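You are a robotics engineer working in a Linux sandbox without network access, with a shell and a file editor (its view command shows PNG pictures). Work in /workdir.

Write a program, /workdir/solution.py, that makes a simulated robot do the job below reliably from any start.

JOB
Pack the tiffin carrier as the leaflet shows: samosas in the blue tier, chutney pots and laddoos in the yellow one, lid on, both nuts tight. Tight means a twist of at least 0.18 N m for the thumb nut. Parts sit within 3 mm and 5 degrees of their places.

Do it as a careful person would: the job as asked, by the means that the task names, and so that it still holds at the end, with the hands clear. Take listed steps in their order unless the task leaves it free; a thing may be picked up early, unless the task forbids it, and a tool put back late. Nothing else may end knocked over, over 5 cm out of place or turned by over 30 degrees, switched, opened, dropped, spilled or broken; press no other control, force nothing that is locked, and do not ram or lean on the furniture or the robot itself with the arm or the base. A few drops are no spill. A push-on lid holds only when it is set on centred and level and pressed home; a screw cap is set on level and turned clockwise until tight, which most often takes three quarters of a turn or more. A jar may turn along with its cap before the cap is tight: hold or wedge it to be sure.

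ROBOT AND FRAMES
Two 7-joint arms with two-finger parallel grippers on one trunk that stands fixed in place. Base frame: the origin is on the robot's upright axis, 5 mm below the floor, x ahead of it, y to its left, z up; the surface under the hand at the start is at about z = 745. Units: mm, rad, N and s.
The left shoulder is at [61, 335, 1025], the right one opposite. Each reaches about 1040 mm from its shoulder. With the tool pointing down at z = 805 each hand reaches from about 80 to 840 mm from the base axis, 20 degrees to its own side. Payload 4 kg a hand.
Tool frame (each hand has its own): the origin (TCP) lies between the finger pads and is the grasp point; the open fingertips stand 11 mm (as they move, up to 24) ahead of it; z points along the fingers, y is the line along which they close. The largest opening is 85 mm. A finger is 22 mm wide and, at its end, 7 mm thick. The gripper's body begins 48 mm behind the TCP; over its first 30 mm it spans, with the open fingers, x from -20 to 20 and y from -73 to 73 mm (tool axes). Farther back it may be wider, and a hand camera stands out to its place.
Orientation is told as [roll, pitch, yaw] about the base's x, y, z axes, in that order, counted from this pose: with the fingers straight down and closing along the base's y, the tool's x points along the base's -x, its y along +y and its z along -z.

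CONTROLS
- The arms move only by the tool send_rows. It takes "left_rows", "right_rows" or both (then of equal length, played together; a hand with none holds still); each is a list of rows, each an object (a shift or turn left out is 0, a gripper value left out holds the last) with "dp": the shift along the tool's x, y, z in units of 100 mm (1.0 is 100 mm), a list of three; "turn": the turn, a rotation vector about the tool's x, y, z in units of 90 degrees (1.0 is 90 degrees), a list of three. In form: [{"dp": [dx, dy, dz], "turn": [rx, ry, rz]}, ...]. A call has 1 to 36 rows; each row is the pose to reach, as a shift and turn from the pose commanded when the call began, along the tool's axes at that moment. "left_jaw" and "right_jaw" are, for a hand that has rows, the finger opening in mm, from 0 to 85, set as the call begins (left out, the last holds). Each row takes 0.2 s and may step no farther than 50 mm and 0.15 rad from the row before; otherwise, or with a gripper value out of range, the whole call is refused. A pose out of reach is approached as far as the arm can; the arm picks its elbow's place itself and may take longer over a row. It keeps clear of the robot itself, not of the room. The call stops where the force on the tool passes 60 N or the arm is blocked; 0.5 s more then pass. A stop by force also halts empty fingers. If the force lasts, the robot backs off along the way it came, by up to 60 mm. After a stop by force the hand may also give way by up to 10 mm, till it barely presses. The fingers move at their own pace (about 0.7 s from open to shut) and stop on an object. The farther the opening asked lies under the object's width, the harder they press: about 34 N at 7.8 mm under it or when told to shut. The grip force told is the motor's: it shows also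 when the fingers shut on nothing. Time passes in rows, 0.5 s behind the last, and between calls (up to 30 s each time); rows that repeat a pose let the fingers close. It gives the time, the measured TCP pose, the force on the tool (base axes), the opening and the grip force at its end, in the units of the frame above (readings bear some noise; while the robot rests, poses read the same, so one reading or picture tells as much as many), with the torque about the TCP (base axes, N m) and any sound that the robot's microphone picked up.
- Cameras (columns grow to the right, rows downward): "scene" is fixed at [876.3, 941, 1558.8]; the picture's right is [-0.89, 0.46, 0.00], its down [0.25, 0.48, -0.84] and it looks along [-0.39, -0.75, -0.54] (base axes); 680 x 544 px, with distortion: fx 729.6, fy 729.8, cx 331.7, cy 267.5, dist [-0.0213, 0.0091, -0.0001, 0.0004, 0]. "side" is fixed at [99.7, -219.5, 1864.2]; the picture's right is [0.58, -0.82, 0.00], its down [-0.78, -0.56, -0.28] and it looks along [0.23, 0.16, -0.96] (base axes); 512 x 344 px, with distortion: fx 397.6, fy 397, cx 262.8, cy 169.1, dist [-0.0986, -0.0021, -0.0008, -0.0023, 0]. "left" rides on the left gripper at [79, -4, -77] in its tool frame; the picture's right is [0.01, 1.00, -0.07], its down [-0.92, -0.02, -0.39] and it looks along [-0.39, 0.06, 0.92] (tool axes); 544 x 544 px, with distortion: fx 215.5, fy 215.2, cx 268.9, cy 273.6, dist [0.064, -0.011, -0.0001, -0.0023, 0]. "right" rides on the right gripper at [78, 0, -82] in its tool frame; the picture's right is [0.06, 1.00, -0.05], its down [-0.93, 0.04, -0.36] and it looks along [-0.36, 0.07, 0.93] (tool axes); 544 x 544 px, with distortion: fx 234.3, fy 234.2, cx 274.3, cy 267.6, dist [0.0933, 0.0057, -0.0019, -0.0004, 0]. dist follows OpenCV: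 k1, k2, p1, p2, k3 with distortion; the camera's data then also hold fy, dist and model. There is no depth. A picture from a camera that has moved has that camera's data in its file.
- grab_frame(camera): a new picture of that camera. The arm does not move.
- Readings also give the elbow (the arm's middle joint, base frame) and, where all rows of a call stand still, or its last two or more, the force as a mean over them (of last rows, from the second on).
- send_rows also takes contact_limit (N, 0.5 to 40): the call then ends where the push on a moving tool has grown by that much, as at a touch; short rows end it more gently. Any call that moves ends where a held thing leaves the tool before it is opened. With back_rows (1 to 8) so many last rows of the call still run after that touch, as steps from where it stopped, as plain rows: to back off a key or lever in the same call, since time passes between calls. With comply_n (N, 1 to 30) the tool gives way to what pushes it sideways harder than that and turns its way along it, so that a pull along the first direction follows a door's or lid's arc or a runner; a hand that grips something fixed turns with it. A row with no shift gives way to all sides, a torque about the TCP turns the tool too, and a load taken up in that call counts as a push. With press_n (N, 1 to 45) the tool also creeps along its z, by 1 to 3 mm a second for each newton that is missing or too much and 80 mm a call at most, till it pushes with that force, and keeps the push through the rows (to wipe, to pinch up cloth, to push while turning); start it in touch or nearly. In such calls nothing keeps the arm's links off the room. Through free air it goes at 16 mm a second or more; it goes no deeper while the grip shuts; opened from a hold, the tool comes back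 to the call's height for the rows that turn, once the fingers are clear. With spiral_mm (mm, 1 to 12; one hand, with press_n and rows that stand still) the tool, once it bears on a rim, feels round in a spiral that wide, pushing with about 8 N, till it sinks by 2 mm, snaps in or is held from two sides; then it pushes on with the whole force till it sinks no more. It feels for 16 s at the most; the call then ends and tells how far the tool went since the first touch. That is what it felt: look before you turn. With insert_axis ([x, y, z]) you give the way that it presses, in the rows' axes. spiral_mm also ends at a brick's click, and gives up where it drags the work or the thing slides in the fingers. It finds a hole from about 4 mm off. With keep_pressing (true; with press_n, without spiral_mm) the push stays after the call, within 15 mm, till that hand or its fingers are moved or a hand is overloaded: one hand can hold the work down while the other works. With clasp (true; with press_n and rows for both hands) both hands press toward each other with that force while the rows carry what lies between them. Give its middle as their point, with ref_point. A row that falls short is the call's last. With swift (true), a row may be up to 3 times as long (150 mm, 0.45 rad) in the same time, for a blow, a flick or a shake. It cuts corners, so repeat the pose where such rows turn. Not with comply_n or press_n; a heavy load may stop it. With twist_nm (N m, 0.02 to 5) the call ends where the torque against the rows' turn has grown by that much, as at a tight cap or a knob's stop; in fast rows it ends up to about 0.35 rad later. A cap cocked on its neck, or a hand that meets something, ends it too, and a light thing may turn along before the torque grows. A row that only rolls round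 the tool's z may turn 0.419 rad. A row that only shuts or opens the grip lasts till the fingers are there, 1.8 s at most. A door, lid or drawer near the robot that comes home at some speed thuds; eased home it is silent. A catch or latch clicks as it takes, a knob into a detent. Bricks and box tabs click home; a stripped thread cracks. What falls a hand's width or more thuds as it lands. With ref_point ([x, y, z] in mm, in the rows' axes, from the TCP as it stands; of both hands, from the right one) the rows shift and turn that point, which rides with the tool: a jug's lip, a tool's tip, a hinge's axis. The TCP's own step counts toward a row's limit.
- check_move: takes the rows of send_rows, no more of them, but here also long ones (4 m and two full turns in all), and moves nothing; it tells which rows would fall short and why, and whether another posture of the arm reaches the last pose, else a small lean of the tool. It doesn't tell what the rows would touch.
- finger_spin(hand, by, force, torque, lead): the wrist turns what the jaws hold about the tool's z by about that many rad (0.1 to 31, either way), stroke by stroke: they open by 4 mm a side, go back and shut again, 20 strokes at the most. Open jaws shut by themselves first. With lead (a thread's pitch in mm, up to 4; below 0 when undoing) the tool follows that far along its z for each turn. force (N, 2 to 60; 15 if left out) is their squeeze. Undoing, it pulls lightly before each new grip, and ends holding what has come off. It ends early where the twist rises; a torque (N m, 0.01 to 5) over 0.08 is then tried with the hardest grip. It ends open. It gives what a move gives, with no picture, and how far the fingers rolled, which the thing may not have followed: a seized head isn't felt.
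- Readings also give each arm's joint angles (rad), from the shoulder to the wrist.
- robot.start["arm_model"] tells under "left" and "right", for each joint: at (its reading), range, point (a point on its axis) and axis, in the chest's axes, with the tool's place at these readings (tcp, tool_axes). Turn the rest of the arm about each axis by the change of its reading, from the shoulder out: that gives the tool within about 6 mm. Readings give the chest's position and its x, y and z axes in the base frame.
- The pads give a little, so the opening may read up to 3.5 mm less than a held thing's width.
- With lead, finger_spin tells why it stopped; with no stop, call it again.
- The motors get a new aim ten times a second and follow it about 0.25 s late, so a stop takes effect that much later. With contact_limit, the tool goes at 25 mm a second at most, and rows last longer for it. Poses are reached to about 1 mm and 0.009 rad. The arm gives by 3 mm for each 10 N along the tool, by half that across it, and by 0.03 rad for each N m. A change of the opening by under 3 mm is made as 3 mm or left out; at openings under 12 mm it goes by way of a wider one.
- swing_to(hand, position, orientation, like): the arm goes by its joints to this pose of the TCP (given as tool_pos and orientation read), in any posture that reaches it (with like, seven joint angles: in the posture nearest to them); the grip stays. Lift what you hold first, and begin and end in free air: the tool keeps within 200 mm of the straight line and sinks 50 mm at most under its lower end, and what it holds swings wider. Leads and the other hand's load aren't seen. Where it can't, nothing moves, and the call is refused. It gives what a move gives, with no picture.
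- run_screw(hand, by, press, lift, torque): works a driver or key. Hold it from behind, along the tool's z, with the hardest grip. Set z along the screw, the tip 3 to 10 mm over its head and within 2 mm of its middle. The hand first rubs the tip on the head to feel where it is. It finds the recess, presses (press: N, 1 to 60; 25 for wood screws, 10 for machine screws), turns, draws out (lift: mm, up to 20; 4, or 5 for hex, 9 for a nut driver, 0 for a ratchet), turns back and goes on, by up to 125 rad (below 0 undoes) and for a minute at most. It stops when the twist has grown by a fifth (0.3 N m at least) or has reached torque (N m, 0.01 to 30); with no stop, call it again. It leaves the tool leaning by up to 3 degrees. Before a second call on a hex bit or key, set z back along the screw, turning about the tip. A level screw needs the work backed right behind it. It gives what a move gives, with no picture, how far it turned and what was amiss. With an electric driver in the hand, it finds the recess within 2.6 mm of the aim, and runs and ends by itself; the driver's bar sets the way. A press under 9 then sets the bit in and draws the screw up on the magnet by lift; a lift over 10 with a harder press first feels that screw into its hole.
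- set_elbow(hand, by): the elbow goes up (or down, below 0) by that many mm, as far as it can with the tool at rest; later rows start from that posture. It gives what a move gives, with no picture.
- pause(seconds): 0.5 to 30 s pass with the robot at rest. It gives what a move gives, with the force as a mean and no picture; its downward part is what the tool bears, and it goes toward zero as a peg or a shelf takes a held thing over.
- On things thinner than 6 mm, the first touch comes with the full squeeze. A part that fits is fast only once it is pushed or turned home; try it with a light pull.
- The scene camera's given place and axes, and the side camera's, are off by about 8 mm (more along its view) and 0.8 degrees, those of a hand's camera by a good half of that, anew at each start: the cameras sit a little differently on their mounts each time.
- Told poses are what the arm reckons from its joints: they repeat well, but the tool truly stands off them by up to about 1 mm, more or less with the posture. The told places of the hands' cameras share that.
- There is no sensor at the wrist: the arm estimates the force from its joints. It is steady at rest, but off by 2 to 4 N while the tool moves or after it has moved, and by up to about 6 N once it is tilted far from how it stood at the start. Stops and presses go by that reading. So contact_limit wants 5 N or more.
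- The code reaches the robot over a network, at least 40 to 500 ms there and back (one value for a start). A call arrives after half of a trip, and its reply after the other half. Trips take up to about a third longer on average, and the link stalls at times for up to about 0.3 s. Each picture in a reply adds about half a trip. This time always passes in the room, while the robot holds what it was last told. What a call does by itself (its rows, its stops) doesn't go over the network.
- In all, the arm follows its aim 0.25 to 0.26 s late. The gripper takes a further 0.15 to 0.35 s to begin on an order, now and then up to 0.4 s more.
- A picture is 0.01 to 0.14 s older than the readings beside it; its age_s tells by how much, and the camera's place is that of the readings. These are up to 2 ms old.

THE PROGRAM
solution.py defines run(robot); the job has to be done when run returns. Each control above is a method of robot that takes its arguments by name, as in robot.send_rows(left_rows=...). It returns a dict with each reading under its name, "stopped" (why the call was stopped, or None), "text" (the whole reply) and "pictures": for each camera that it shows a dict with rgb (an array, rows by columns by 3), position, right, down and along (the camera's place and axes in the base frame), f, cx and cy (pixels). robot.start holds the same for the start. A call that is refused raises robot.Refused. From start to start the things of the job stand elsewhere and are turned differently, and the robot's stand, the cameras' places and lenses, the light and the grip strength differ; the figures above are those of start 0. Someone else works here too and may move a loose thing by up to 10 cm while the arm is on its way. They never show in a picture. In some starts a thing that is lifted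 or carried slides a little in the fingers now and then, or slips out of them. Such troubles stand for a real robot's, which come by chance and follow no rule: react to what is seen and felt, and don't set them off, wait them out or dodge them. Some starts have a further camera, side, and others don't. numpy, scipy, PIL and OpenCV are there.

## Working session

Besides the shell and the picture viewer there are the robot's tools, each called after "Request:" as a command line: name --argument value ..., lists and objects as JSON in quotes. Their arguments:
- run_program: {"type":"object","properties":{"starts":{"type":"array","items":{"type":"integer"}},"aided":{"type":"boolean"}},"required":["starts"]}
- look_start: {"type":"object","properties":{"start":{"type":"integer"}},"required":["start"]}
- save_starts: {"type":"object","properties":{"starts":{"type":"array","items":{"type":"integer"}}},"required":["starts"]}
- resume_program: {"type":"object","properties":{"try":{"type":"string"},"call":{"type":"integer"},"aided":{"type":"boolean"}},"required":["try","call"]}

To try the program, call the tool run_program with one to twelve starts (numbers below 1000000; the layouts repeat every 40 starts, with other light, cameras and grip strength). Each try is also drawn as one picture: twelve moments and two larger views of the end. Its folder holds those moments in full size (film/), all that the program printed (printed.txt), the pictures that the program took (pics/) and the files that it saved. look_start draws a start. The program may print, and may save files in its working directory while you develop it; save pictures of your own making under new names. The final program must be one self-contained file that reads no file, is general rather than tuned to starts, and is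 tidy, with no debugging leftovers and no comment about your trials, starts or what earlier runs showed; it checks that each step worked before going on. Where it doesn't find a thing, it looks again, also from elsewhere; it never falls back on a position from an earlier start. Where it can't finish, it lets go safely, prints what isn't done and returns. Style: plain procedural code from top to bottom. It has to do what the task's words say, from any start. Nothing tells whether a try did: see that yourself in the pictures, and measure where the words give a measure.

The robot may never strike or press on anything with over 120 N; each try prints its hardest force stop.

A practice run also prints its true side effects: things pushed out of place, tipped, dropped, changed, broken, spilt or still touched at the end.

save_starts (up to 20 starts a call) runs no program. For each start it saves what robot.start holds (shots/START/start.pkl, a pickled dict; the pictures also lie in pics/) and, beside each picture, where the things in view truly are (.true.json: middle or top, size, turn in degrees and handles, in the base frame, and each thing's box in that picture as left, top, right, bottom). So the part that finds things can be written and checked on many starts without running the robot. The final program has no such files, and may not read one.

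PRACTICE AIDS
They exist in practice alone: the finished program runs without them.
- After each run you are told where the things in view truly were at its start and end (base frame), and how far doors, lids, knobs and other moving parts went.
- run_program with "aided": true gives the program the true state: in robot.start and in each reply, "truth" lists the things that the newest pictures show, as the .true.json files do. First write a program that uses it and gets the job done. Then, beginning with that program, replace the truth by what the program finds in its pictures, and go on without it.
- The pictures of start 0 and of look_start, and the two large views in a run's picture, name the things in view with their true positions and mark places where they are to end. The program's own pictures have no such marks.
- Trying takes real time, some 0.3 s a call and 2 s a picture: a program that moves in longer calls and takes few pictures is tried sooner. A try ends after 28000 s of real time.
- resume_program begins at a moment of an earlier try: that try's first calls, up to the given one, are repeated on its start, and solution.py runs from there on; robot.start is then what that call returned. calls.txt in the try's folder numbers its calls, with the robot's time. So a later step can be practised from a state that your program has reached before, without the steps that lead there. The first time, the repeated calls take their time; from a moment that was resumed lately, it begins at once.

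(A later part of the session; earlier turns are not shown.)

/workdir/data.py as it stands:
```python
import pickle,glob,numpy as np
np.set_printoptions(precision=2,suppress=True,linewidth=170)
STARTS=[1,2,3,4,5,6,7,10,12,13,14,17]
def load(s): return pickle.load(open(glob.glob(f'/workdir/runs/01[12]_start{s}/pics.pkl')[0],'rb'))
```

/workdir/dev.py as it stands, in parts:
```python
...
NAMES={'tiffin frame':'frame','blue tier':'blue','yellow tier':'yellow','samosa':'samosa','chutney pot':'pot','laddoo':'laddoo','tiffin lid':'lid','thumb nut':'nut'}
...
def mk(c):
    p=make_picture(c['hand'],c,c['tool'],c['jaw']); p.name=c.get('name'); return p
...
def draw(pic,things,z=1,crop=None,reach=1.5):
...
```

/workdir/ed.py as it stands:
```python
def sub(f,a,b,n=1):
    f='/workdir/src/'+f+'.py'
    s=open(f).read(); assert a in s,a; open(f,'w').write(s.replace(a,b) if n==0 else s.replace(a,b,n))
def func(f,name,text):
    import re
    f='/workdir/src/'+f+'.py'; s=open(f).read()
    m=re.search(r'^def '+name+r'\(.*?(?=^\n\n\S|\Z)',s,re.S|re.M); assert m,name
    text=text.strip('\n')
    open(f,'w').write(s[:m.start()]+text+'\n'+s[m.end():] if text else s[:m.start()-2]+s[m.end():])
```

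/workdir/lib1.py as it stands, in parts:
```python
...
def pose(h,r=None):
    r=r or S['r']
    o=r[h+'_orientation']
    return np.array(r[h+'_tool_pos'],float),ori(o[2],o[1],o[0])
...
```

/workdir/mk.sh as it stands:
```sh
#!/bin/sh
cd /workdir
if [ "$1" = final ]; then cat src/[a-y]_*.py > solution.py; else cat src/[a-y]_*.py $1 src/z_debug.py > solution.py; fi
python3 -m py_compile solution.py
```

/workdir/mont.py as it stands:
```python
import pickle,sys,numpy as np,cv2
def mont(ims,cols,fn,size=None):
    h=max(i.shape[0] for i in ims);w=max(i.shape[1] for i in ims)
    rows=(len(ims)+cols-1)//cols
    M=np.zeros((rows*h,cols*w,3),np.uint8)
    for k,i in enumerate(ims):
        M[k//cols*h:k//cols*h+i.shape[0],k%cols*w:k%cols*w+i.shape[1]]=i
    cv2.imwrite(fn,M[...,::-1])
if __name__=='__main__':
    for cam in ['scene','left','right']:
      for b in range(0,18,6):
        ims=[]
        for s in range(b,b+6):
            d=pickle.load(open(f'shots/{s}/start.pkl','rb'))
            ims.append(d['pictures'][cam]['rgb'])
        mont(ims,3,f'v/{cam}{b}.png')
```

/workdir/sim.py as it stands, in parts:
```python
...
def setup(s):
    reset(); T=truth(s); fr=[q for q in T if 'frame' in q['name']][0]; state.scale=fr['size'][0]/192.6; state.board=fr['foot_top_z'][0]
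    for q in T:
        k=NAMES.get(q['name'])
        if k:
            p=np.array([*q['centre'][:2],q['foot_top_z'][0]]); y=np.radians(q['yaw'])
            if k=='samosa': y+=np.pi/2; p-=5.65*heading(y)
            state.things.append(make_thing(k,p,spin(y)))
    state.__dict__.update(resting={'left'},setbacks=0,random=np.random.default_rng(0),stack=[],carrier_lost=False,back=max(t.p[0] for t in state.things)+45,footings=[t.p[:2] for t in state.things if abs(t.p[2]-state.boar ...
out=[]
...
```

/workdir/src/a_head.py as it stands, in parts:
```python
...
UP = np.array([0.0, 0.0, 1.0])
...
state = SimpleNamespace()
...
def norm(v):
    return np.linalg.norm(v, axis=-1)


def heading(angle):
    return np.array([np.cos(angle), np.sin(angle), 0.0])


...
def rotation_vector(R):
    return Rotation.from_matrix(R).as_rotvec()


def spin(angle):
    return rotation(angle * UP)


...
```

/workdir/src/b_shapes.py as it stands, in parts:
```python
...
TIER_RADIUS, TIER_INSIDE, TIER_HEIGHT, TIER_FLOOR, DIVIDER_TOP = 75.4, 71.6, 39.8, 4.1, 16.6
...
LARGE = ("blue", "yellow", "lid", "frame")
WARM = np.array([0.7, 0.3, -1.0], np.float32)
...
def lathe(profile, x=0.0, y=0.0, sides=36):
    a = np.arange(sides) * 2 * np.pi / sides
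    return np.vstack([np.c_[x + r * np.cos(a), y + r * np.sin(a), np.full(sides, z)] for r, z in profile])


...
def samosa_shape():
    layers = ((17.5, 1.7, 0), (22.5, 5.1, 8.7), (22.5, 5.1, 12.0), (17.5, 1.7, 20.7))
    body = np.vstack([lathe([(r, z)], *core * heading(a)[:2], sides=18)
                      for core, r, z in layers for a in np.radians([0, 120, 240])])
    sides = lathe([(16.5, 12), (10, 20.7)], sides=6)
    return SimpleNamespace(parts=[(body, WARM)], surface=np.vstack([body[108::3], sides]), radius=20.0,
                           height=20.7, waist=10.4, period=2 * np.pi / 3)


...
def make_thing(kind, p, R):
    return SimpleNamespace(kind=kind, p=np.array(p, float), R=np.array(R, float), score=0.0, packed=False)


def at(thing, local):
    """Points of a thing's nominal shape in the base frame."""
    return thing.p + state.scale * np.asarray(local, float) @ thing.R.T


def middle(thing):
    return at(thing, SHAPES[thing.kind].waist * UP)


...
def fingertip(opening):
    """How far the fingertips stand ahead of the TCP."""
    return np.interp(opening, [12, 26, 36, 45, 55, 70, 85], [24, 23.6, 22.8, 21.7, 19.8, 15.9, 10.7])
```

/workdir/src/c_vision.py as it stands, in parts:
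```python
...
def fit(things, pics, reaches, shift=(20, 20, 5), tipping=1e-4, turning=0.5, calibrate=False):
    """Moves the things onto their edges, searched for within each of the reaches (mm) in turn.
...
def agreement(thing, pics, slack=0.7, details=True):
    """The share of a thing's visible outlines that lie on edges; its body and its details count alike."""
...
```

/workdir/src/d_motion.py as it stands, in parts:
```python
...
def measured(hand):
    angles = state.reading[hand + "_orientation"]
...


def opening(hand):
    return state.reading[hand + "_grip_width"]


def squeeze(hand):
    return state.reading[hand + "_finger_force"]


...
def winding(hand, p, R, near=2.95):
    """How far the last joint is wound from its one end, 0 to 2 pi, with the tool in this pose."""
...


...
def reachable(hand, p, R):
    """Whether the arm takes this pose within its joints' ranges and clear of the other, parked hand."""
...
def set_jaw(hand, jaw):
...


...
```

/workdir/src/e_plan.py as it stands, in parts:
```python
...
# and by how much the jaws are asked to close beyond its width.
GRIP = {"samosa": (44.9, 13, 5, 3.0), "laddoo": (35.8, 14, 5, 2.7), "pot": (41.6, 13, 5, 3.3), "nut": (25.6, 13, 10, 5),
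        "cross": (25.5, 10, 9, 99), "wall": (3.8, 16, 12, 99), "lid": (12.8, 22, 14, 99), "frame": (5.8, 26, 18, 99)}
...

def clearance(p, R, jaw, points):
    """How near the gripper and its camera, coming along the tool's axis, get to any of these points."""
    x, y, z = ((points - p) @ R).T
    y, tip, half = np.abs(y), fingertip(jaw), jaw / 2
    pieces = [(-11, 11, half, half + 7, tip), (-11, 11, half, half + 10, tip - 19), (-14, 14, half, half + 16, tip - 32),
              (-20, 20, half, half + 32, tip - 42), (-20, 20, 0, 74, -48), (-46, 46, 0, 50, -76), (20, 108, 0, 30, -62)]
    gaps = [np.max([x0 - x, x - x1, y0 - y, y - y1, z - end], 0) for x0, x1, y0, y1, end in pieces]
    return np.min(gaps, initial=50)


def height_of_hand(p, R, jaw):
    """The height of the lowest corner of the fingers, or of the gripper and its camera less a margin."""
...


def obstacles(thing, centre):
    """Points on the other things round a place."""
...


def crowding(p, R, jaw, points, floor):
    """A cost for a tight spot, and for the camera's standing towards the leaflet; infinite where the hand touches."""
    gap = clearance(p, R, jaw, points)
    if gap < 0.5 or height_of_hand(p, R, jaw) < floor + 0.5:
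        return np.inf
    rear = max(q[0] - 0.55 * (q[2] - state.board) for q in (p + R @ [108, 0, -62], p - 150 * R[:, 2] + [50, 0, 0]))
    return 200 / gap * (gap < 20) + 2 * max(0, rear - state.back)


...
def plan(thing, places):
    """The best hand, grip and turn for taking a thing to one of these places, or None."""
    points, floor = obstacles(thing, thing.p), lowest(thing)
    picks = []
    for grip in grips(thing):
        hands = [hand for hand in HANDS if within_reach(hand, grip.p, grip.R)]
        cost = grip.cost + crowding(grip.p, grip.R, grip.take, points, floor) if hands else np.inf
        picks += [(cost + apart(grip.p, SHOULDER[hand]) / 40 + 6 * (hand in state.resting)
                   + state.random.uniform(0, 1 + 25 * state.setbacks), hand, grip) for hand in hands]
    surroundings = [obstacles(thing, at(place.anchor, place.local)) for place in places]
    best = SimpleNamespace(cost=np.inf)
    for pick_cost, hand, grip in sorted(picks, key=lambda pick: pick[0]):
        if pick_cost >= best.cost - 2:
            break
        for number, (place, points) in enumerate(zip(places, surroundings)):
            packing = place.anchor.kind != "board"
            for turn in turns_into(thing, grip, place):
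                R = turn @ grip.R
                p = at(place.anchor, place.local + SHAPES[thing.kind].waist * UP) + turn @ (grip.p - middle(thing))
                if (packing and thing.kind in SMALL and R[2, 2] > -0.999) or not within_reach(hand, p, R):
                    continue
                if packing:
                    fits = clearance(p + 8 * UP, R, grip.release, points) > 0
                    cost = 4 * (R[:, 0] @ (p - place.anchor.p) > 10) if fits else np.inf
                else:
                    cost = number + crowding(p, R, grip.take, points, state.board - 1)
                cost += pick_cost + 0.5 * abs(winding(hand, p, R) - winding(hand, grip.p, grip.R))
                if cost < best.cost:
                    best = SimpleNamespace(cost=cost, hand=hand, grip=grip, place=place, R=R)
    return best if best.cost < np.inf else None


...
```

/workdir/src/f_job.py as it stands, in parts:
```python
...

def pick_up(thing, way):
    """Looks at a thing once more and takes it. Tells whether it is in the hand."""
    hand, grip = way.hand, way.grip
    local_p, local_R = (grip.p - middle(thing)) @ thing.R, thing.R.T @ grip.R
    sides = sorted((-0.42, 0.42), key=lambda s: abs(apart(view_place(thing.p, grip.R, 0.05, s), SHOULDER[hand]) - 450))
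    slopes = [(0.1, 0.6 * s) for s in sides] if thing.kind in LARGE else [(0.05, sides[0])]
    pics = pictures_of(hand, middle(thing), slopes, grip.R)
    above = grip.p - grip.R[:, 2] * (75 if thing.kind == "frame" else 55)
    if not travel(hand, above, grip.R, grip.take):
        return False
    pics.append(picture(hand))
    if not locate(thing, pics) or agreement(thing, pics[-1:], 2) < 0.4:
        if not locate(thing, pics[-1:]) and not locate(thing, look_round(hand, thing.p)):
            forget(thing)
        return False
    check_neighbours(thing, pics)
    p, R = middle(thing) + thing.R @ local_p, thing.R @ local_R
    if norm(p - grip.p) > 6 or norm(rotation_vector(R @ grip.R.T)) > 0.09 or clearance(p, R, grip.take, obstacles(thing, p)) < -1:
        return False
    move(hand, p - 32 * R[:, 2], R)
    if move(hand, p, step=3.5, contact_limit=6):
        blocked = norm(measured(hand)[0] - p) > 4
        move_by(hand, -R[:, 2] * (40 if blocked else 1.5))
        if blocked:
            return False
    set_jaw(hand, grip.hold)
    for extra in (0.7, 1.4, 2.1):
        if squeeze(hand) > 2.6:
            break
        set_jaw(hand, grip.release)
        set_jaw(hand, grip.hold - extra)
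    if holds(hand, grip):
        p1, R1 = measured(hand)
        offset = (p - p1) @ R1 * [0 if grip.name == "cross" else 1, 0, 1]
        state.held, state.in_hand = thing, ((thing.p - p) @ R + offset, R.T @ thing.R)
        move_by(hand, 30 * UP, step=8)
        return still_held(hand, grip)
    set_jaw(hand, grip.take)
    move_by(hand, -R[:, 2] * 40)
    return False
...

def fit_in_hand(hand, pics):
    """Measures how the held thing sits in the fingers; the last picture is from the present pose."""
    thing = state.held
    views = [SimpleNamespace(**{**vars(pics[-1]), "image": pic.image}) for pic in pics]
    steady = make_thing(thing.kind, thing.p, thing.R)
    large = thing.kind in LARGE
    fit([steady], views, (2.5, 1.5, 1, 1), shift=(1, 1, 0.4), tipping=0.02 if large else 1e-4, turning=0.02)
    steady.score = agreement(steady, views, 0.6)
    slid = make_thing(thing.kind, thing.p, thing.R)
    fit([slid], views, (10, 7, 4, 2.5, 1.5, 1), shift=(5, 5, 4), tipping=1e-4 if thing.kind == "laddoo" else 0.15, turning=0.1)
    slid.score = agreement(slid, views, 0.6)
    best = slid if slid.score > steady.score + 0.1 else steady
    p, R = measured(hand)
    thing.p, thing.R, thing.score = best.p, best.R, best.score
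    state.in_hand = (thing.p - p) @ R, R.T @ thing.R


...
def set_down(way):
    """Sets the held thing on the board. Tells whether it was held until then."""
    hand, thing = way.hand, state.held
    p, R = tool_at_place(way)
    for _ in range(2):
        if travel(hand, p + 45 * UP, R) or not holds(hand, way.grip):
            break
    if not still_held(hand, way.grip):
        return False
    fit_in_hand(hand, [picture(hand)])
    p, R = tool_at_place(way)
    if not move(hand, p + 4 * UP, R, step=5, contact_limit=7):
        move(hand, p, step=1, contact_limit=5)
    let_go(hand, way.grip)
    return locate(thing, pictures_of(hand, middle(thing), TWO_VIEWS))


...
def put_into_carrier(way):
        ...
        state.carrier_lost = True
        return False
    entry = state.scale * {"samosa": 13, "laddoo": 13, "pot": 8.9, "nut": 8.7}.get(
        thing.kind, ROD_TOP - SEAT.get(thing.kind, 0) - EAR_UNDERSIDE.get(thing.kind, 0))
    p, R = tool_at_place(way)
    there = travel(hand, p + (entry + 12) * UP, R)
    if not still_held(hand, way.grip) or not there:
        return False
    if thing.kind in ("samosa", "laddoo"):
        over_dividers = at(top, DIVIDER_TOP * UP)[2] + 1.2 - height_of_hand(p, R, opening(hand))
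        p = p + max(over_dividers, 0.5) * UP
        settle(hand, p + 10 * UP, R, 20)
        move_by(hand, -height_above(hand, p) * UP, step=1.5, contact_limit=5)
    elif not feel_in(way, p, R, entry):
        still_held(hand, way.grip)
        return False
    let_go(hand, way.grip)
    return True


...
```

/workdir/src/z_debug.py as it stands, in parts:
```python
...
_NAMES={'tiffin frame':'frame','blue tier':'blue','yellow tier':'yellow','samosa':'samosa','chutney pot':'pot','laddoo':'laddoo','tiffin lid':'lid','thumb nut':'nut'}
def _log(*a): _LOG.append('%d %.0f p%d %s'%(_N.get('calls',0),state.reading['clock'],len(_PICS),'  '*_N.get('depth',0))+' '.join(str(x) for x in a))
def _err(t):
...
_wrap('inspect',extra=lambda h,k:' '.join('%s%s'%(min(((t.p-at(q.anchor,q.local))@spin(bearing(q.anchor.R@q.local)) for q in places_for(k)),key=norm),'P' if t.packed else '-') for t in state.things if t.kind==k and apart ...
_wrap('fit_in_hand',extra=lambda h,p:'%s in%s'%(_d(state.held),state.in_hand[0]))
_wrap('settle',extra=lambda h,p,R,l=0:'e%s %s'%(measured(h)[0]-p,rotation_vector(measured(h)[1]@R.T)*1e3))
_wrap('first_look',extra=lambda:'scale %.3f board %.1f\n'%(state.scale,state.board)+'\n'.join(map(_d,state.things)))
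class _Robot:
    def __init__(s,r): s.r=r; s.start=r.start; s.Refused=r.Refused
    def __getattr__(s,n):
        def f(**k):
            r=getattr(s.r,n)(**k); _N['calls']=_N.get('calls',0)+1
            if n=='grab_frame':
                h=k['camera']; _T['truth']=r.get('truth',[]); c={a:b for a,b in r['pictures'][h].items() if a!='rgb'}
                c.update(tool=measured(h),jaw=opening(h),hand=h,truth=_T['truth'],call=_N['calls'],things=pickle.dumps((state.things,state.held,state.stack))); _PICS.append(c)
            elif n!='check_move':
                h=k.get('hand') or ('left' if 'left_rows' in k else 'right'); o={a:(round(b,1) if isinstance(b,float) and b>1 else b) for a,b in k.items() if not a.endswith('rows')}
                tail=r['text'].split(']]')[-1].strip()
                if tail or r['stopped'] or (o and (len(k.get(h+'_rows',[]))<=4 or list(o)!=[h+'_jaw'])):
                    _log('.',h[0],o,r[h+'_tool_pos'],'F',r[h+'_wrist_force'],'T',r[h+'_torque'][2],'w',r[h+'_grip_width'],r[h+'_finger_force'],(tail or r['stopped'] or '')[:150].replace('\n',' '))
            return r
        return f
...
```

```bash
cd /workdir; cat > lg.sh <<'E'
#!/bin/sh
# lg.sh run from to
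awk -v a=${2:-0} -v b=${3:-99999} '$1+0>=a && $1+0<=b' runs/$1*/log.txt | grep -vE 'locate_carrier.*= True|>put_into|>pick_up|(pick_up|put_into_carrier|feel_in|pack) = True|locate (blue|yellow|frame|lid).*P E.*True|locate (blue|yellow|frame|lid).*P \[.*True' | sed -e 's/\[ */[/g; s/  */ /g; s/stopped in row/STOP/; s/the force on the tool changed.*/contact/' | uniq | cut -c1-${4:-170}
E
chmod +x lg.sh; ./lg.sh 013_start1 1 | grep -vE "_jaw|settle" | head -90
```

```text
38 58 p18 first_look = None scale 1.043 board 755.5
38 58 p18 plan samosa[483.6 -32. 755.7] y69.6 t0.0 s0.95 E[0.4 0.5 -0.5 -0.4 0. ] [8] = way(right c14 samosa lean0.00 to board[492. 158. 755.5]) 
42 85 p20 locate samosa[483.9 -31.6 755.4] y69.7 t0.0 s0.93 E[0.7 0.8 -0.8 -0.3 0. ] [2] = True 
44 86 p20 . r {'contact_limit': 6} [485.3, -26.2, 783.9] F [0.0, -1.1, 0.8] T 0.05 w 60.5 0.1 
50 100 p20 >set_down way(right c14 samosa lean0.00 to board[492. 158. 755.5])
52 104 p21 fit_in_hand right [1] = None samosa[496.9 157.6 796.6] y72.0 t11.4 s0.96 E[3.6 0.3 -3.8 3. 3. ] in[-5.3 -3.5 32.6]
53 104 p21 . r {'contact_limit': 7} [493.8, 165.6, 791.6] F [-0.3, -0.8, 1.1] T 0.08 w 42.7 2.8 
54 106 p21 . r {'contact_limit': 5} [493.9, 164.7, 788.4] F [0.5, 0.3, -1.1] T -0.05 w 42.7 2.5 
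59 113 p21 . r {'hand': 'right', 'position': [370.0, -350.0, 1060.0], 'orientation': [0, 0, -1.0], 'like': [0, 0.2, 0, 1.8, 0, 1.15, 2.141592653589793]} [369.5, -349.8, 1
59 118 p21 unwind right = None 
61 121 p22 locate samosa[487.8 158.6 753.8] y69.5 t0.0 s0.96 E[0.6 1. -2.4 0.5 0. ] [1] = True 
61 121 p22 set_down = True 
61 121 p22 plan frame[645. -98.7 756. ] y95.1 t0.0 s0.65 E[-0. 0.3 0. 0.1 0. ] [1] = way(right c16 frame lean0.00 to board[588. -34. 755.5]) 
67 130 p25 locate frame[645.2 -98.8 756. ] y95.1 t0.0 s0.80 E[0.2 0.2 0.1 0.1 0. ] [3] = True 
69 132 p25 . r {'contact_limit': 6} [654.0, -187.6, 834.5] F [0.2, -0.6, 0.0] T 0.06 w 32.5 0.1 
71 138 p25 >set_down way(right c16 frame lean0.00 to board[588. -34. 755.5])
73 141 p26 fit_in_hand right [1] = None frame[589.4 -34.5 800.6] y95.7 t0.4 s0.69 E[0.4 -0.2 -0.3 0.7 0. ] in[-0.9 -89.5 79.4]
74 141 p26 . r {'contact_limit': 7} [596.6, -123.7, 838.8] F [-0.2, -0.5, -6.1] T 0.05 w 5.9 72.5 
75 143 p26 . r {'contact_limit': 5} [596.4, -123.6, 835.0] F [0.5, -0.8, -5.0] T -0.01 w 5.9 72.8 
81 152 p28 locate frame[588.9 -33.4 755.9] y94.6 t0.0 s0.76 E[-0.1 0.6 -0. -0.4 0. ] [2] = True 
81 152 p28 set_down = True 
81 152 p28 >pack blue
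81 152 p28 plan blue[701.2 -449.9 755.1] y3.9 t0.0 s0.75 E[1.2 0.1 -1.2 -0.1 0. ] [1] = way(right c18 cross lean0.00 to frame[588.9 -33.4 763.4]) 
91 162 p33 locate blue[700.3 -449.2 755.8] y3.9 t0.0 s0.78 E[0.3 0.8 -0.4 -0.1 0. ] [3] = True 
93 164 p33 . r {'contact_limit': 6} [700.3, -448.8, 785.7] F [0.2, -0.2, 0.4] T 0.09 w 36.0 0.0 
97 174 p34 fit_in_hand right [1] = None blue[506.5 -131.1 896.5] y-85.2 t0.4 s0.81 E[0.6 -0.3 -0.7 -0.2 0. ] in[-0. 0.2 33.5]
98 176 p34 >feel_in way(right c18 cross lean0.00 to frame[589. -33.4 763.6]) [588.8 -33.2 797.1] 73.21858715235587
104 184 p34 . r {'contact_limit': 5} [589.6, -33.1, 865.2] F [0.2, -1.2, -1.8] T -0.04 w 25.5 73.8 
105 187 p34 . r {'contact_limit': 9} [588.9, -32.7, 800.7] F [-0.2, -1.1, -2.0] T 0.0 w 25.5 73.6 
106 192 p34 . r {'contact_limit': 6} [589.5, -32.8, 797.0] F [1.4, -0.3, 0.8] T 0.02 w 25.5 73.7 
112 201 p36 locate blue[589.4 -32.6 763.6] y-85.5 t0.0 s0.81 E[0.4 0.4 -0.7 0.5 0. ] [2] = True 
112 201 p36 inspect right blue = None [-0.5 0.2 0.7]P
112 201 p36 >pack samosa
112 201 p36 plan samosa[474.4 -128.7 755.8] y118.3 t0.0 s0.95 E[0.7 0.5 -0.4 0.3 0. ] [4] = way(right c25 samosa lean0.00 to blue[622.8 -61.2 767.8]) 
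116 206 p38 locate samosa[474.2 -128.9 755.6] y118.3 t0.0 s0.95 E[0.5 0.3 -0.6 0.3 0. ] [2] = True 
118 207 p38 . r {'contact_limit': 6} [472.3, -123.0, 785.3] F [-1.1, -0.7, 0.4] T 0.11 w 59.8 0.1 
128 226 p40 fit_in_hand right [2] = None samosa[558.2 -112. 896.6] y-162.0 t6.2 s0.96 E[0.8 -3.8 -4.6 -1. 1. ] in[-6.1 5.2 33.8]
133 233 p40 . r {'contact_limit': 5} [615.7, -60.2, 806.7] F [1.2, -0.6, -0.5] T 0.12 w 42.7 2.4 
139 242 p42 locate samosa[622.4 -59.5 767.1] y-163.9 t0.0 s0.93 E[0.8 0.8 -1.1 0.1 0. ] [2] = True 
139 242 p42 inspect right samosa = None [-1.5 1. -0.9]P
139 242 p42 plan samosa[460.5 81.6 756. ] y89.4 t0.0 s0.93 E[-0.4 0.6 -0.2 0.4 0. ] [3] = way(right c16 samosa lean0.00 to blue[556.1 -4. 768. ]) 
143 247 p44 locate samosa[460.6 81.9 755.7] y89.5 t0.0 s0.96 E[-0.3 0.9 -0.5 0.5 0. ] [2] = True 
145 248 p44 . r {'contact_limit': 6} [457.0, 80.2, 786.0] F [0.1, -1.0, 0.9] T 0.16 w 59.5 0.1 
154 266 p44 pick_up = False 
154 266 p44 plan samosa[460.6 81.9 755.7] y89.5 t0.0 s0.96 E[-0.3 0.9 -0.5 0.5 0. ] [3] = way(right c31 samosa lean0.00 to blue[556.1 -4. 768. ]) 
158 271 p46 locate samosa[520.9 98.9 756.1] y90.9 t0.0 s0.90 E[0. 0.1 -0.1 -0.1 0. ] [2] = True 
158 271 p46 pick_up = False 
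158 271 p46 plan samosa[520.9 98.9 756.1] y90.9 t0.0 s0.90 E[0. 0.1 -0.1 -0.1 0. ] [3] = way(left c198 samosa lean0.00 to blue[618.1 0.8 768. ]) 
163 280 p48 locate samosa[521.1 98.5 756. ] y91.2 t0.0 s0.94 E[0.2 -0.3 -0.2 0.2 0. ] [2] = True 
165 281 p48 . l {'contact_limit': 6} [521.0, 104.3, 784.0] F [-0.9, -0.3, -0.5] T 0.22 w 60.5 0.0 
175 299 p50 fit_in_hand left [2] = None samosa[662.1 14.4 899.7] y167.3 t0.2 s0.61 E[-1. 0.9 -0.5 -1.7 0. ] in[-0.3 -4.9 29.3]
178 304 p50 . l {'contact_limit': 5} [613.2, 1.4, 804.9] F [0.0, 1.0, -1.1] T 0.15 w 43.0 2.8 
184 313 p52 locate samosa[622.6 -59.5 767.3] y-163.8 t0.0 s0.86 E[0.9 0.9 -0.9 0.2 0. ] [2] = True 
184 313 p52 locate samosa[618.1 1.4 768. ] y172.5 t0.0 s0.87 E[0.6 0.1 -0.2 -0.5 0. ] [2] = True 
184 313 p52 inspect left samosa = None [-1.6 1. -1.1]P [0.2 0.7 -0.3]P
184 313 p52 plan samosa[465.8 -210.8 755.6] y68.8 t0.0 s0.93 E[-0.4 0.6 -0.6 -0.2 0. ] [2] = way(right c18 samosa lean0.00 to blue[556.4 -3.9 768.4]) 
189 321 p54 locate samosa[465.9 -211.1 755.3] y68.7 t0.0 s0.94 E[-0.4 0.3 -0.9 -0.3 0. ] [2] = True 
191 322 p54 . r {'contact_limit': 6} [460.6, -210.7, 783.8] F [0.5, -0.3, 0.4] T 0.05 w 59.5 0.0 
200 339 p54 . r {} [478.3, -143.2, 930.5] F [0.5, -0.2, -0.6] T 0.01 w 41.6 0.1 heard: thud STOP 12 (right hand): the held thing left the tool; the commanded pose is now 
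209 359 p58 look_round right [618.3 39.6 755.5] = [3] 
209 359 p58 locate samosa[475.8 -155.2 755. ] y30.0 t0.0 s0.95 E[-0.2 0.9 -1.2 -0. 0. ] [3] = True 
209 359 p58 put_into_carrier = False 
209 359 p58 plan samosa[475.8 -155.2 755. ] y30.0 t0.0 s0.95 E[-0.2 0.9 -1.2 -0. 0. ] [2] = way(left c26 samosa lean0.00 to blue[556.4 -3.9 768.4]) 
214 370 p60 locate samosa[476.5 -155.8 754.9] y30.0 t0.0 s0.93 E[0.5 0.3 -1.4 0. 0. ] [2] = True 
216 372 p60 . l {'contact_limit': 6} [476.7, -161.4, 782.1] F [-0.4, -0.2, -0.8] T 0.04 w 60.5 0.0 
224 388 p62 fit_in_hand left [2] = None samosa[622. 46.3 896.7] y137.1 t7.9 s0.83 E[-1.9 3.8 -4.6 -1.9 0. ] in[-4.5 4.5 31.5]
227 392 p62 . l {'contact_limit': 5} [563.3, -2.2, 807.8] F [-0.6, -0.5, -0.4] T 0.1 w 42.7 2.7 
233 401 p64 locate samosa[622.3 -59.5 767.4] y-163.9 t0.0 s0.89 E[0.6 0.9 -0.8 0.1 0. ] [2] = True 
233 401 p64 locate samosa[617.9 1.5 767.4] y172.5 t0.0 s0.88 E[0.5 0.2 -0.8 -0.5 0. ] [2] = True 
233 401 p64 locate samosa[557.5 -5.4 768.4] y139.0 t0.0 s0.87 E[0.1 -0.4 0.2 -0. 0. ] [2] = True 
233 401 p64 inspect left samosa = None [-1.6 0.7 -0.8]P [0.2 0.5 -0.8]P [-2. 0.1 0.2]P
233 401 p64 plan samosa[487.8 158.6 753.8] y69.5 t0.0 s0.96 E[0.6 1. -2.4 0.5 0. ] [1] = way(left c16 samosa lean0.00 to blue[561. -66. 768.2]) 
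237 406 p66 locate samosa[487.1 158.2 755.1] y69.4 t0.0 s0.94 E[-0.2 0.6 -1.1 0.4 0. ] [2] = True 
239 407 p66 . l {'contact_limit': 6} [489.3, 164.2, 783.2] F [-0.1, -0.3, -1.5] T 0.17 w 60.5 0.0 
247 422 p68 fit_in_hand left [2] = None samosa[654.1 19.9 896.3] y-12.5 t9.1 s0.76 E[1.7 2.7 -4. -2.5 4. ] in[-3.7 3.8 32.3]
250 427 p68 . l {'contact_limit': 5} [569.1, -68.2, 809.0] F [0.6, 0.0, 0.0] T 0.17 w 43.0 2.3 
256 436 p70 locate samosa[623.8 -59.5 766.9] y-163.2 t0.0 s0.91 E[0.2 0.7 -1.3 -0.2 0. ] [2] = True 
256 436 p70 locate samosa[562.2 -69.5 767.4] y-10.9 t0.0 s0.94 E[0.4 0. -0.8 0.1 0. ] [2] = True 
256 436 p70 locate samosa[617.9 1.5 767.3] y172.3 t0.0 s0.89 E[0.4 0.2 -0.9 -0.7 0. ] [2] = True 
256 436 p70 locate samosa[557.3 -5.3 767.2] y139.1 t0.0 s0.89 E[-0.1 -0.4 -1. 0.1 0. ] [2] = True 
256 436 p70 inspect left samosa = None [-0.5 1.7 -1.5]P [1.9 3.2 -1. ]- [0.2 0.6 -1.1]P [-1.8 0.3 -1.2]P
256 436 p70 plan samosa[562.2 -69.5 767.4] y-10.9 t0.0 s0.94 E[0.4 0. -0.8 0.1 0. ] [1] = way(right c170 samosa lean0.00 to blue[561.1 -66. 768.4]) 
261 444 p72 locate samosa[562.1 -69.5 767.9] y-10.9 t0.0 s0.96 E[0.2 0.1 -0.3 0.1 0. ] [2] = True 
263 446 p72 . r {'contact_limit': 6} [558.6, -72.9, 799.1] F [0.3, -0.1, 4.9] T 0.08 w 60.9 0.7 
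272 461 p75 look_round right [562.6 -69.1 755.5] = [3] 
272 461 p75 locate samosa[564.6 -66.7 766.7] y-11.5 t0.0 s0.92 E[-0.2 0.9 -1.5 -0.5 0. ] [3] = True 
272 461 p75 pick_up = False 
272 461 p75 plan samosa[564.6 -66.7 766.7] y-11.5 t0.0 s0.92 E[-0.2 0.9 -1.5 -0.5 0. ] [1] = None 
272 461 p75 plan samosa[564.6 -66.7 766.7] y-11.5 t0.0 s0.92 E[-0.2 0.9 -1.5 -0.5 0. ] [8] = None 
272 461 p75 plan samosa[564.6 -66.7 766.7] y-11.5 t0.0 s0.92 E[-0.2 0.9 -1.5 -0.5 0. ] [1] = None 
```

```bash
cd /workdir; ./lg.sh 013_start1 40 200 | grep -E "_jaw" | sed -e 's/\[.*\] T [-0-9.]*//' | tr '\n' ';'; cat > dbg.py <<'E'
from dev import *
import dev
from PIL import Image
def load_run(r):
    d=glob.glob(f'/workdir/runs/{r}*')[0]; P,S=pickle.load(open(d+'/dbg.pkl','rb')); state.__dict__.update(S)
    fs=sorted(f for f in glob.glob(d+'/pics/*.png') if not f.split('/')[-1].startswith('000_'))
    fs=fs[-len(P):]
    for c,f in zip(P,fs): c['file']=f
    return P
def getpic(P,i,setstate=True):
    c=P[i-1]; c['rgb']=np.array(Image.open(c['file']).convert('RGB'))
    if setstate: state.things,state.held,state.stack=pickle.loads(c['things'])
    return mk(c)
def true_things(c):
    out=[]
    for q in c['truth']:
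        k=NAMES.get(q['name'])
        if k:
            p=np.array([*q['centre'][:2],q['foot_top_z'][0]],float); y=np.radians(q['yaw'])
            if k=='samosa': y+=np.pi/2; p-=5.65*state.scale*heading(y)
            out.append(make_thing(k,p,spin(y)))
    return out
def save(ims,f='/workdir/v/a.png',n=3):
    while len(ims)%n and len(ims)>n: ims.append(ims[0]*0)
    Image.fromarray(np.vstack([np.hstack(ims[i:i+n]) for i in range(0,len(ims),n)])).save(f)
np.set_printoptions(precision=2,suppress=True,linewidth=200)
E
python3 - <<'E'
from dbg import *
P=load_run('013_start1'); ims=[]
for i in (21,40,50,62,68):
    p=getpic(P,i); t=state.held; tt=min((x for x in true_things(P[i-1]) if x.kind=='samosa'),key=lambda x:norm(x.p-p.tcp)); ims.append(draw(p,[tt],3,400))
P=load_run('013_start0'); i=30
p=getpic(P,i); tt=min((x for x in true_things(P[i-1]) if x.kind=='samosa'),key=lambda x:norm(x.p-p.tcp)); ims.append(draw(p,[tt],3,400))
save(ims)
E
```

```text
45 89 p20 . r {'right_jaw': 43.8}  w 43.0 2.5 ;46 91 p20 . r {'right_jaw': 51.8}  w 51.4 0.0 ;47 93 p20 . r {'right_jaw': 43.1}  w 43.8 2.4 ;48 94 p20 . r {'right_jaw': 51.8}  w 52.1 0.0 ;49 96 p20 . r {'right_jaw': 42.4}  w 43.0 3.3 ;55 108 p21 . r {'right_jaw': 51.8}  w 52.5 0.0 ;70 134 p25 . r {'right_jaw': 0.0}  w 5.9 72.9 ;76 145 p26 . r {'right_jaw': 24.0}  w 24.1 0.1 ;94 166 p33 . r {'right_jaw': 0.0}  w 25.5 73.2 ;107 194 p34 . r {'right_jaw': 34.5}  w 34.6 0.1 ;119 210 p38 . r {'right_jaw': 43.8}  w 44.1 1.3 ;120 212 p38 . r {'right_jaw': 51.8}  w 52.1 0.1 ;121 214 p38 . r {'right_jaw': 43.1}  w 43.8 2.2 ;122 215 p38 . r {'right_jaw': 51.8}  w 52.5 0.1 ;123 217 p38 . r {'right_jaw': 42.4}  w 43.0 3.2 ;134 236 p40 . r {'right_jaw': 51.8}  w 51.4 0.1 ;146 251 p44 . r {'right_jaw': 43.8}  w 43.8 0.0 ;147 252 p44 . r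 {'right_jaw': 51.8}  w 51.4 0.1 ;148 254 p44 . r {'right_jaw': 43.1}  w 43.8 0.2 ;149 256 p44 . r {'right_jaw': 51.8}  w 51.4 0.0 ;150 258 p44 . r {'right_jaw': 42.4}  w 42.7 0.0 ;151 259 p44 . r {'right_jaw': 51.8}  w 51.4 0.1 ;152 261 p44 . r {'right_jaw': 41.7}  w 41.6 0.1 ;153 263 p44 . r {'right_jaw': 59.8}  w 59.5 0.0 ;166 284 p48 . l {'left_jaw': 43.8}  w 43.0 2.3 ;167 286 p48 . l {'left_jaw': 51.8}  w 52.1 0.1 ;168 287 p48 . l {'left_jaw': 43.1}  w 43.8 2.2 ;169 289 p48 . l {'left_jaw': 51.8}  w 52.1 0.1 ;170 290 p48 . l {'left_jaw': 42.4}  w 43.0 3.1 ;179 306 p50 . l {'left_jaw': 51.8}  w 52.5 0.0 ;192 325 p54 . r {'right_jaw': 43.8}  w 44.1 0.7 ;193 327 p54 . r {'right_jaw': 51.8}  w 52.1 0.1 ;194 329 p54 . r {'right_jaw': 43.1}  w 43.8 2.3 ;195 331 p54 . r {'right_jaw': 51.8}  w 52.1 0.2 ;196 332 p54 . r {'right_jaw': 42.4}  w 43.0 2.5 ;197 334 p54 . r {'right_jaw': 51.8}  w 51.4 0.0 ;198 336 p54 . r {'right_jaw': 41.7}  w 42.7 3.9 ;
```

View /workdir/v/a.png

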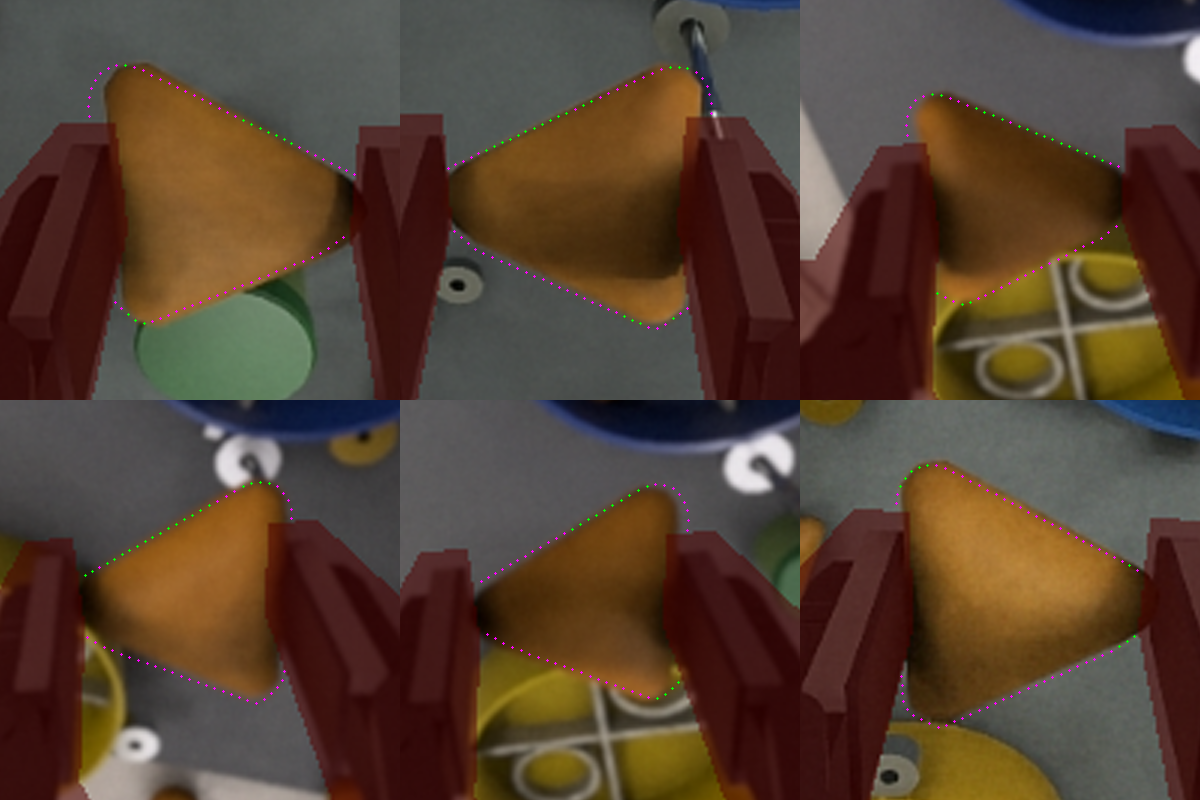

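```bash
cd /workdir; sed -n 56,60p runs/013_start1/calls.txt | cut -c1-300; python3 - <<'E'
from dbg import *
def test(P,i):
    p=getpic(P,i); c=P[i-1]; tp,tR=c['tool']
    tt=min((x for x in true_things(c) if x.kind=='samosa'),key=lambda x:norm(x.p-p.tcp))
    out=[]
    for r in (1,.97,.94,.91,.88,.85):
      for b in (0,.25,.5):
        t=make_thing('samosa',tt.p,tt.R); S=tR@np.diag([r**-b,r,r**-b])@tR.T; m=middle(t); cen=m-tR[:,1]*((m-tp)@tR[:,1])
        t.p=cen+S@(t.p-cen); t.R=S@t.R; p0=t.p.copy()
        fit([t],[p],(2.5,1.5,1,1),shift=(1,1,.05),turning=.02)
        out.append((agreement(t,[p],.4),r,b,(t.p-p0)@tR))
    out.sort(key=lambda o:-o[0]); print(i,c['jaw'],'%.3f'%(c['jaw']/44.9/state.scale),*['%.2f %s %s %s |'%o for o in out[:3]])
P=load_run('013_start1')
for i in (21,40,50,62,68): test(P,i)
P=load_run('013_start0')
for i in (30,36,42,48): test(P,i)
E
```

```text
56 111.0 s send_rows
57 112.2 s send_rows
58 113.0 s send_rows
59 118.2 s swing_to
60 121.1 s send_rows
21 42.7 0.912 0.87 0.94 0.25 [-0.5   0.81 -0.  ] | 0.84 0.97 0.5 [-0.53  0.99  0.01] | 0.83 0.94 0.5 [-0.5   0.57  0.01] |
40 42.7 0.912 0.88 0.94 0 [0.52 0.42 0.01] | 0.86 0.91 0 [0.62 0.56 0.  ] | 0.78 0.97 0 [0.6  0.55 0.01] |
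50 43.0 0.918 0.61 0.97 0.5 [-0.72  1.04 -0.  ] | 0.61 1 0 [-0.57  1.2   0.  ] | 0.61 1 0.25 [-0.57  1.2   0.  ] |
62 42.7 0.912 0.77 0.88 0 [0.77 1.31 0.  ] | 0.77 0.91 0 [0.72 0.92 0.01] | 0.71 0.94 0 [0.78 1.05 0.01] |
68 43.0 0.918 0.67 0.97 0 [-1.12 -0.44 -0.  ] | 0.66 0.94 0.25 [-1.17 -0.2  -0.  ] | 0.65 0.97 0.5 [-1.42 -0.45 -0.  ] |
30 43.5 0.969 0.89 0.97 0 [0.82 0.15 0.  ] | 0.82 0.97 0.25 [0.78 0.05 0.01] | 0.81 1 0 [0.8  0.23 0.01] |
36 44.1 0.983 0.92 1 0 [-0.24  0.18  0.  ] | 0.92 1 0.25 [-0.24  0.18  0.  ] | 0.92 1 0.5 [-0.24  0.18  0.  ] |
42 44.1 0.983 0.79 0.97 0 [ 0.27 -0.17  0.  ] | 0.76 0.97 0.25 [ 0.29 -0.25  0.  ] | 0.74 1 0 [ 0.25 -0.13  0.01] |
48 44.1 0.983 0.91 0.97 0 [-0.01 -0.85 -0.  ] | 0.89 0.97 0.25 [-0.01 -0.71  0.  ] | 0.88 1 0 [-0.05 -0.98  0.01] |
```

```bash
cd /workdir; python3 - <<'E'
from ed import *
sub('b_shapes','''    layers = ((17.5, 1.7, 0), (22.5, 5.1, 8.7), (22.5, 5.1, 12.0), (17.5, 1.7, 20.7))
    body = np.vstack([lathe([(r, z)], *core * heading(a)[:2], sides=18)
                      for core, r, z in layers for a in np.radians([0, 120, 240])])
    sides = lathe([(16.5, 12), (10, 20.7)], sides=6)
    return SimpleNamespace(parts=[(body, WARM)], surface=np.vstack([body[108::3], sides]), radius=20.0,
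                           height=20.7, waist=10.4, period=2 * np.pi / 3)''','''    layers = [np.vstack([lathe([(r, z)], *core * heading(a)[:2], sides=18) for a in np.radians([0, 120, 240])])
              for core, r, z in ((17.5, 1.7, 0), (22.5, 5.1, 8.7), (22.5, 5.1, 12.0), (17.5, 1.7, 20.7))]
    corners = np.linspace(layers[2][::3], layers[3][::3], 5).reshape(-1, 3)
    surface = np.vstack([corners, lathe([(16.5, 12), (10, 20.7)], sides=6)])
    return SimpleNamespace(parts=[(np.vstack(layers), WARM)], surface=surface, radius=20.0, height=20.7,
                           waist=10.4, period=2 * np.pi / 3)''')
func('e_plan','clearance','''
def clearance(p, R, shut, jaw, points):
    """How near the gripper and its camera get to any of these points, coming along the tool's axis and closing."""
    x, y, z = ((points - p) @ R).T
    y, tip, inner, half = np.abs(y), fingertip(shut), shut / 2, jaw / 2
    pieces = [(-11, 11, inner, half + 7, tip), (-11, 11, inner, half + 10, tip - 19),
              (-14, 14, inner, half + 16, tip - 32), (-20, 20, inner, half + 32, tip - 42),
              (-20, 20, 0, 74, -48), (-46, 46, 0, 50, -76), (20, 108, 0, 30, -62)]
    gaps = [np.max([x0 - x, x - x1, y0 - y, y - y1, z - end], 0) for x0, x1, y0, y1, end in pieces]
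    return np.min(gaps, initial=50)


def drop_height(p, R, grip, points):
    """From how high food has to be let go for the fingers to stay clear of the dividers and the other food."""
    return next((h for h in np.arange(0.5, 14, 0.5) if clearance(p + h * UP, R, grip.hold, grip.release, points) > 1.2),
                np.inf)
''')
sub('e_plan','''def crowding(p, R, jaw, points, floor):''','''def crowding(p, R, grip, points, floor):''')
sub('e_plan','''    gap = clearance(p, R, jaw, points)
    if gap < 0.5 or height_of_hand(p, R, jaw) < floor + 0.5:''','''    gap = clearance(p, R, grip.width, grip.take, points)
    if gap < 0.5 or height_of_hand(p, R, grip.width) < floor + 0.5:''')
sub('e_plan','crowding(grip.p, grip.R, grip.take,','crowding(grip.p, grip.R, grip,')
sub('e_plan','crowding(p, R, grip.take,','crowding(p, R, grip,')
sub('e_plan','''                if packing:
                    fits = clearance(p + 8 * UP, R, grip.release, points) > 0
                    cost = 4 * (R[:, 0] @ (p - place.anchor.p) > 10) if fits else np.inf
                else:''','''                if packing:
                    cost = 4 * (R[:, 0] @ (p - place.anchor.p) > 10) + 4 * drop_height(p, R, grip, points)
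                else:''')
sub('e_plan','''        if pick_cost >= best.cost - 2:
            break''','''        if pick_cost >= best.cost - 2 or pick_cost > best.pick_cost + 15:
            break''')
sub('e_plan','best = SimpleNamespace(cost=np.inf)','best = SimpleNamespace(cost=np.inf, pick_cost=np.inf)')
sub('e_plan','SimpleNamespace(cost=cost, hand','SimpleNamespace(cost=cost, pick_cost=pick_cost, hand')
sub('e_plan','"samosa": (44.9, 13, 5, 3.0)','"samosa": (44.9, 13, 3, 3.0)')
sub('f_job','clearance(p, R, grip.take, obstacles(thing, p))','clearance(p, R, grip.width, grip.take, obstacles(thing, p))')
sub('f_job','''        over_dividers = at(top, DIVIDER_TOP * UP)[2] + 1.2 - height_of_hand(p, R, opening(hand))
        p = p + max(over_dividers, 0.5) * UP
''','''        p = p + min(drop_height(p, R, way.grip, obstacles(thing, p)), 14) * UP
''')
sub('f_job','''    set_jaw(hand, grip.hold)
    for extra in (0.7, 1.4, 2.1):
        if squeeze(hand) > 2.6:
            break
        set_jaw(hand, grip.release)
        set_jaw(hand, grip.hold - extra)
''','''    close_on(hand, grip)
''')
sub('f_job','''def pick_up(''','''def close_on(hand, grip):
    """Shuts the jaws. On soft things it feels its way to a light squeeze, and notes how far they gave."""
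    extra = state.give.get(grip.name, 0.0)
    for attempt in range(4):
        if attempt:
            extra += min((4.2 - squeeze(hand)) / 2, 1.4)
            set_jaw(hand, grip.release)
        set_jaw(hand, grip.hold - extra)
        if squeeze(hand) > 3:
            state.give[grip.name] = max(0.0, extra - 0.5 * (squeeze(hand) > 4.5))
            break


def pick_up(''')
sub('f_job','setbacks=0, ','setbacks=0, give={}, ')
func('f_job','fit_in_hand','''
def fit_in_hand(hand, grip, pics):
    """Measures how the held thing sits in the fingers; the last picture is from the present pose."""
    thing = state.held
    p, R = measured(hand)
    views = [SimpleNamespace(**{**vars(pics[-1]), "image": pic.image}) for pic in pics]
    squash = R @ np.diag([1, min(1, (opening(hand) + 0.8) / grip.width) if thing.kind in SOFT else 1, 1]) @ R.T
    steady, slid = (make_thing(thing.kind, p + squash @ (thing.p - p), squash @ thing.R) for _ in range(2))
    fit([steady], views, (2.5, 1.5, 1, 1), shift=(1, 1, 0.1), tipping=0.02 if thing.kind in LARGE else 1e-4, turning=0.02)
    fit([slid], views, (10, 7, 4, 2.5, 1.5, 1), shift=(5, 5, 1), tipping=1e-4 if thing.kind == "laddoo" else 0.03, turning=0.1)
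    steady.score, slid.score = (agreement(t, views, 0.8) for t in (steady, slid))
    best = slid if slid.score > steady.score + 0.15 else steady
    turn = best.R @ np.linalg.inv(squash @ thing.R)
    thing.p = best.p + turn @ (thing.p - p - squash @ (thing.p - p))
    thing.R, thing.score = turn @ thing.R, best.score
    state.in_hand = (thing.p - p) @ R, R.T @ thing.R
    return best is steady
''')
sub('f_job','fit_in_hand(hand, [picture','fit_in_hand(hand, way.grip, [picture')
sub('f_job','fit_in_hand(hand, pics)','fit_in_hand(hand, way.grip, pics)')
sub('b_shapes','SMALL =','SOFT = ("samosa", "laddoo")\nSMALL =')
sub('f_job','''thing.kind in ("samosa", "laddoo")''','thing.kind in SOFT')
sub('f_job','''kind in ("samosa", "laddoo")''','kind in SOFT')
sub('z_debug',"lambda h,p:'%s in","lambda h,g,p:'%s in")
sub('z_debug',"class _Robot","""_cross=cross
def cross(hand,p,R,jaw=None):
    global _goal
    _goal=(p,R); return _cross(hand,p,R,jaw)
_arrived=arrived
def arrived(hand,p,R):
    r=_arrived(hand,p,R)
    if not r: _log('SHORT',hand,p,measured(hand)[0],rotation_vector(measured(hand)[1]@R.T)*1e3,state.reading[hand+'_joint angles'],reachable(hand,p,R),'%.2f'%winding(hand,p,R))
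    return r
class _Robot""")
sub('z_debug',"_LOG.append('%d","_LOG.append('%d")
E
python3 sim.py | cut -c1-200 | grep -E '^(0|9|10|1|17) |False'; ./mk.sh
```

```text
0 True 1s blu:r15 sam:r42 sam:r40 sam:r57 sam:r71 yel:r11 pot:l18 pot:l14 lad:l19 lad:l9 lid:l16 nut:l15 nut:r17
1 True 2s *sam:r15 *fra:r16[-65  57] blu:r19 sam:r57 sam:r47 sam:r52 sam:r58 yel:l25 pot:l17 pot:l16 lad:l11 lad:l14 lid:r19 *nut:r67/0.4 nut:r18 *nut:r35/0.2 nut:r18
9 True 1s blu:r9 sam:r41 sam:r48 sam:r54 *sam:r32/0.4 sam:r58 yel:r15 pot:r13 pot:r14 lad:l15 *lad:l30/0.4 lad:l9 lid:l14 *nut:r54/0.4 nut:r10 nut:r15
10 True 1s *sam:r20 *fra:r17[-138   63] blu:r16 sam:l135 sam:r62 sam:r56 *sam:r50/0.2 sam:r54 yel:r93/0.2W pot:l35 pot:l22 lad:l18 lad:l20 lid:l41/0.3 nut:l15 *nut:r39/0.2 nut:r16
17 True 2s *sam:r13 *fra:r16[-134   54] blu:r19 *sam:r72/0.4 sam:r60 sam:r58 sam:r58 sam:l58 yel:r21 pot:l18 pot:l15 *lad:r38/0.2 lad:r18 lad:l20 lid:l19 nut:r21 *nut:r32/0.2 nut:r19
```

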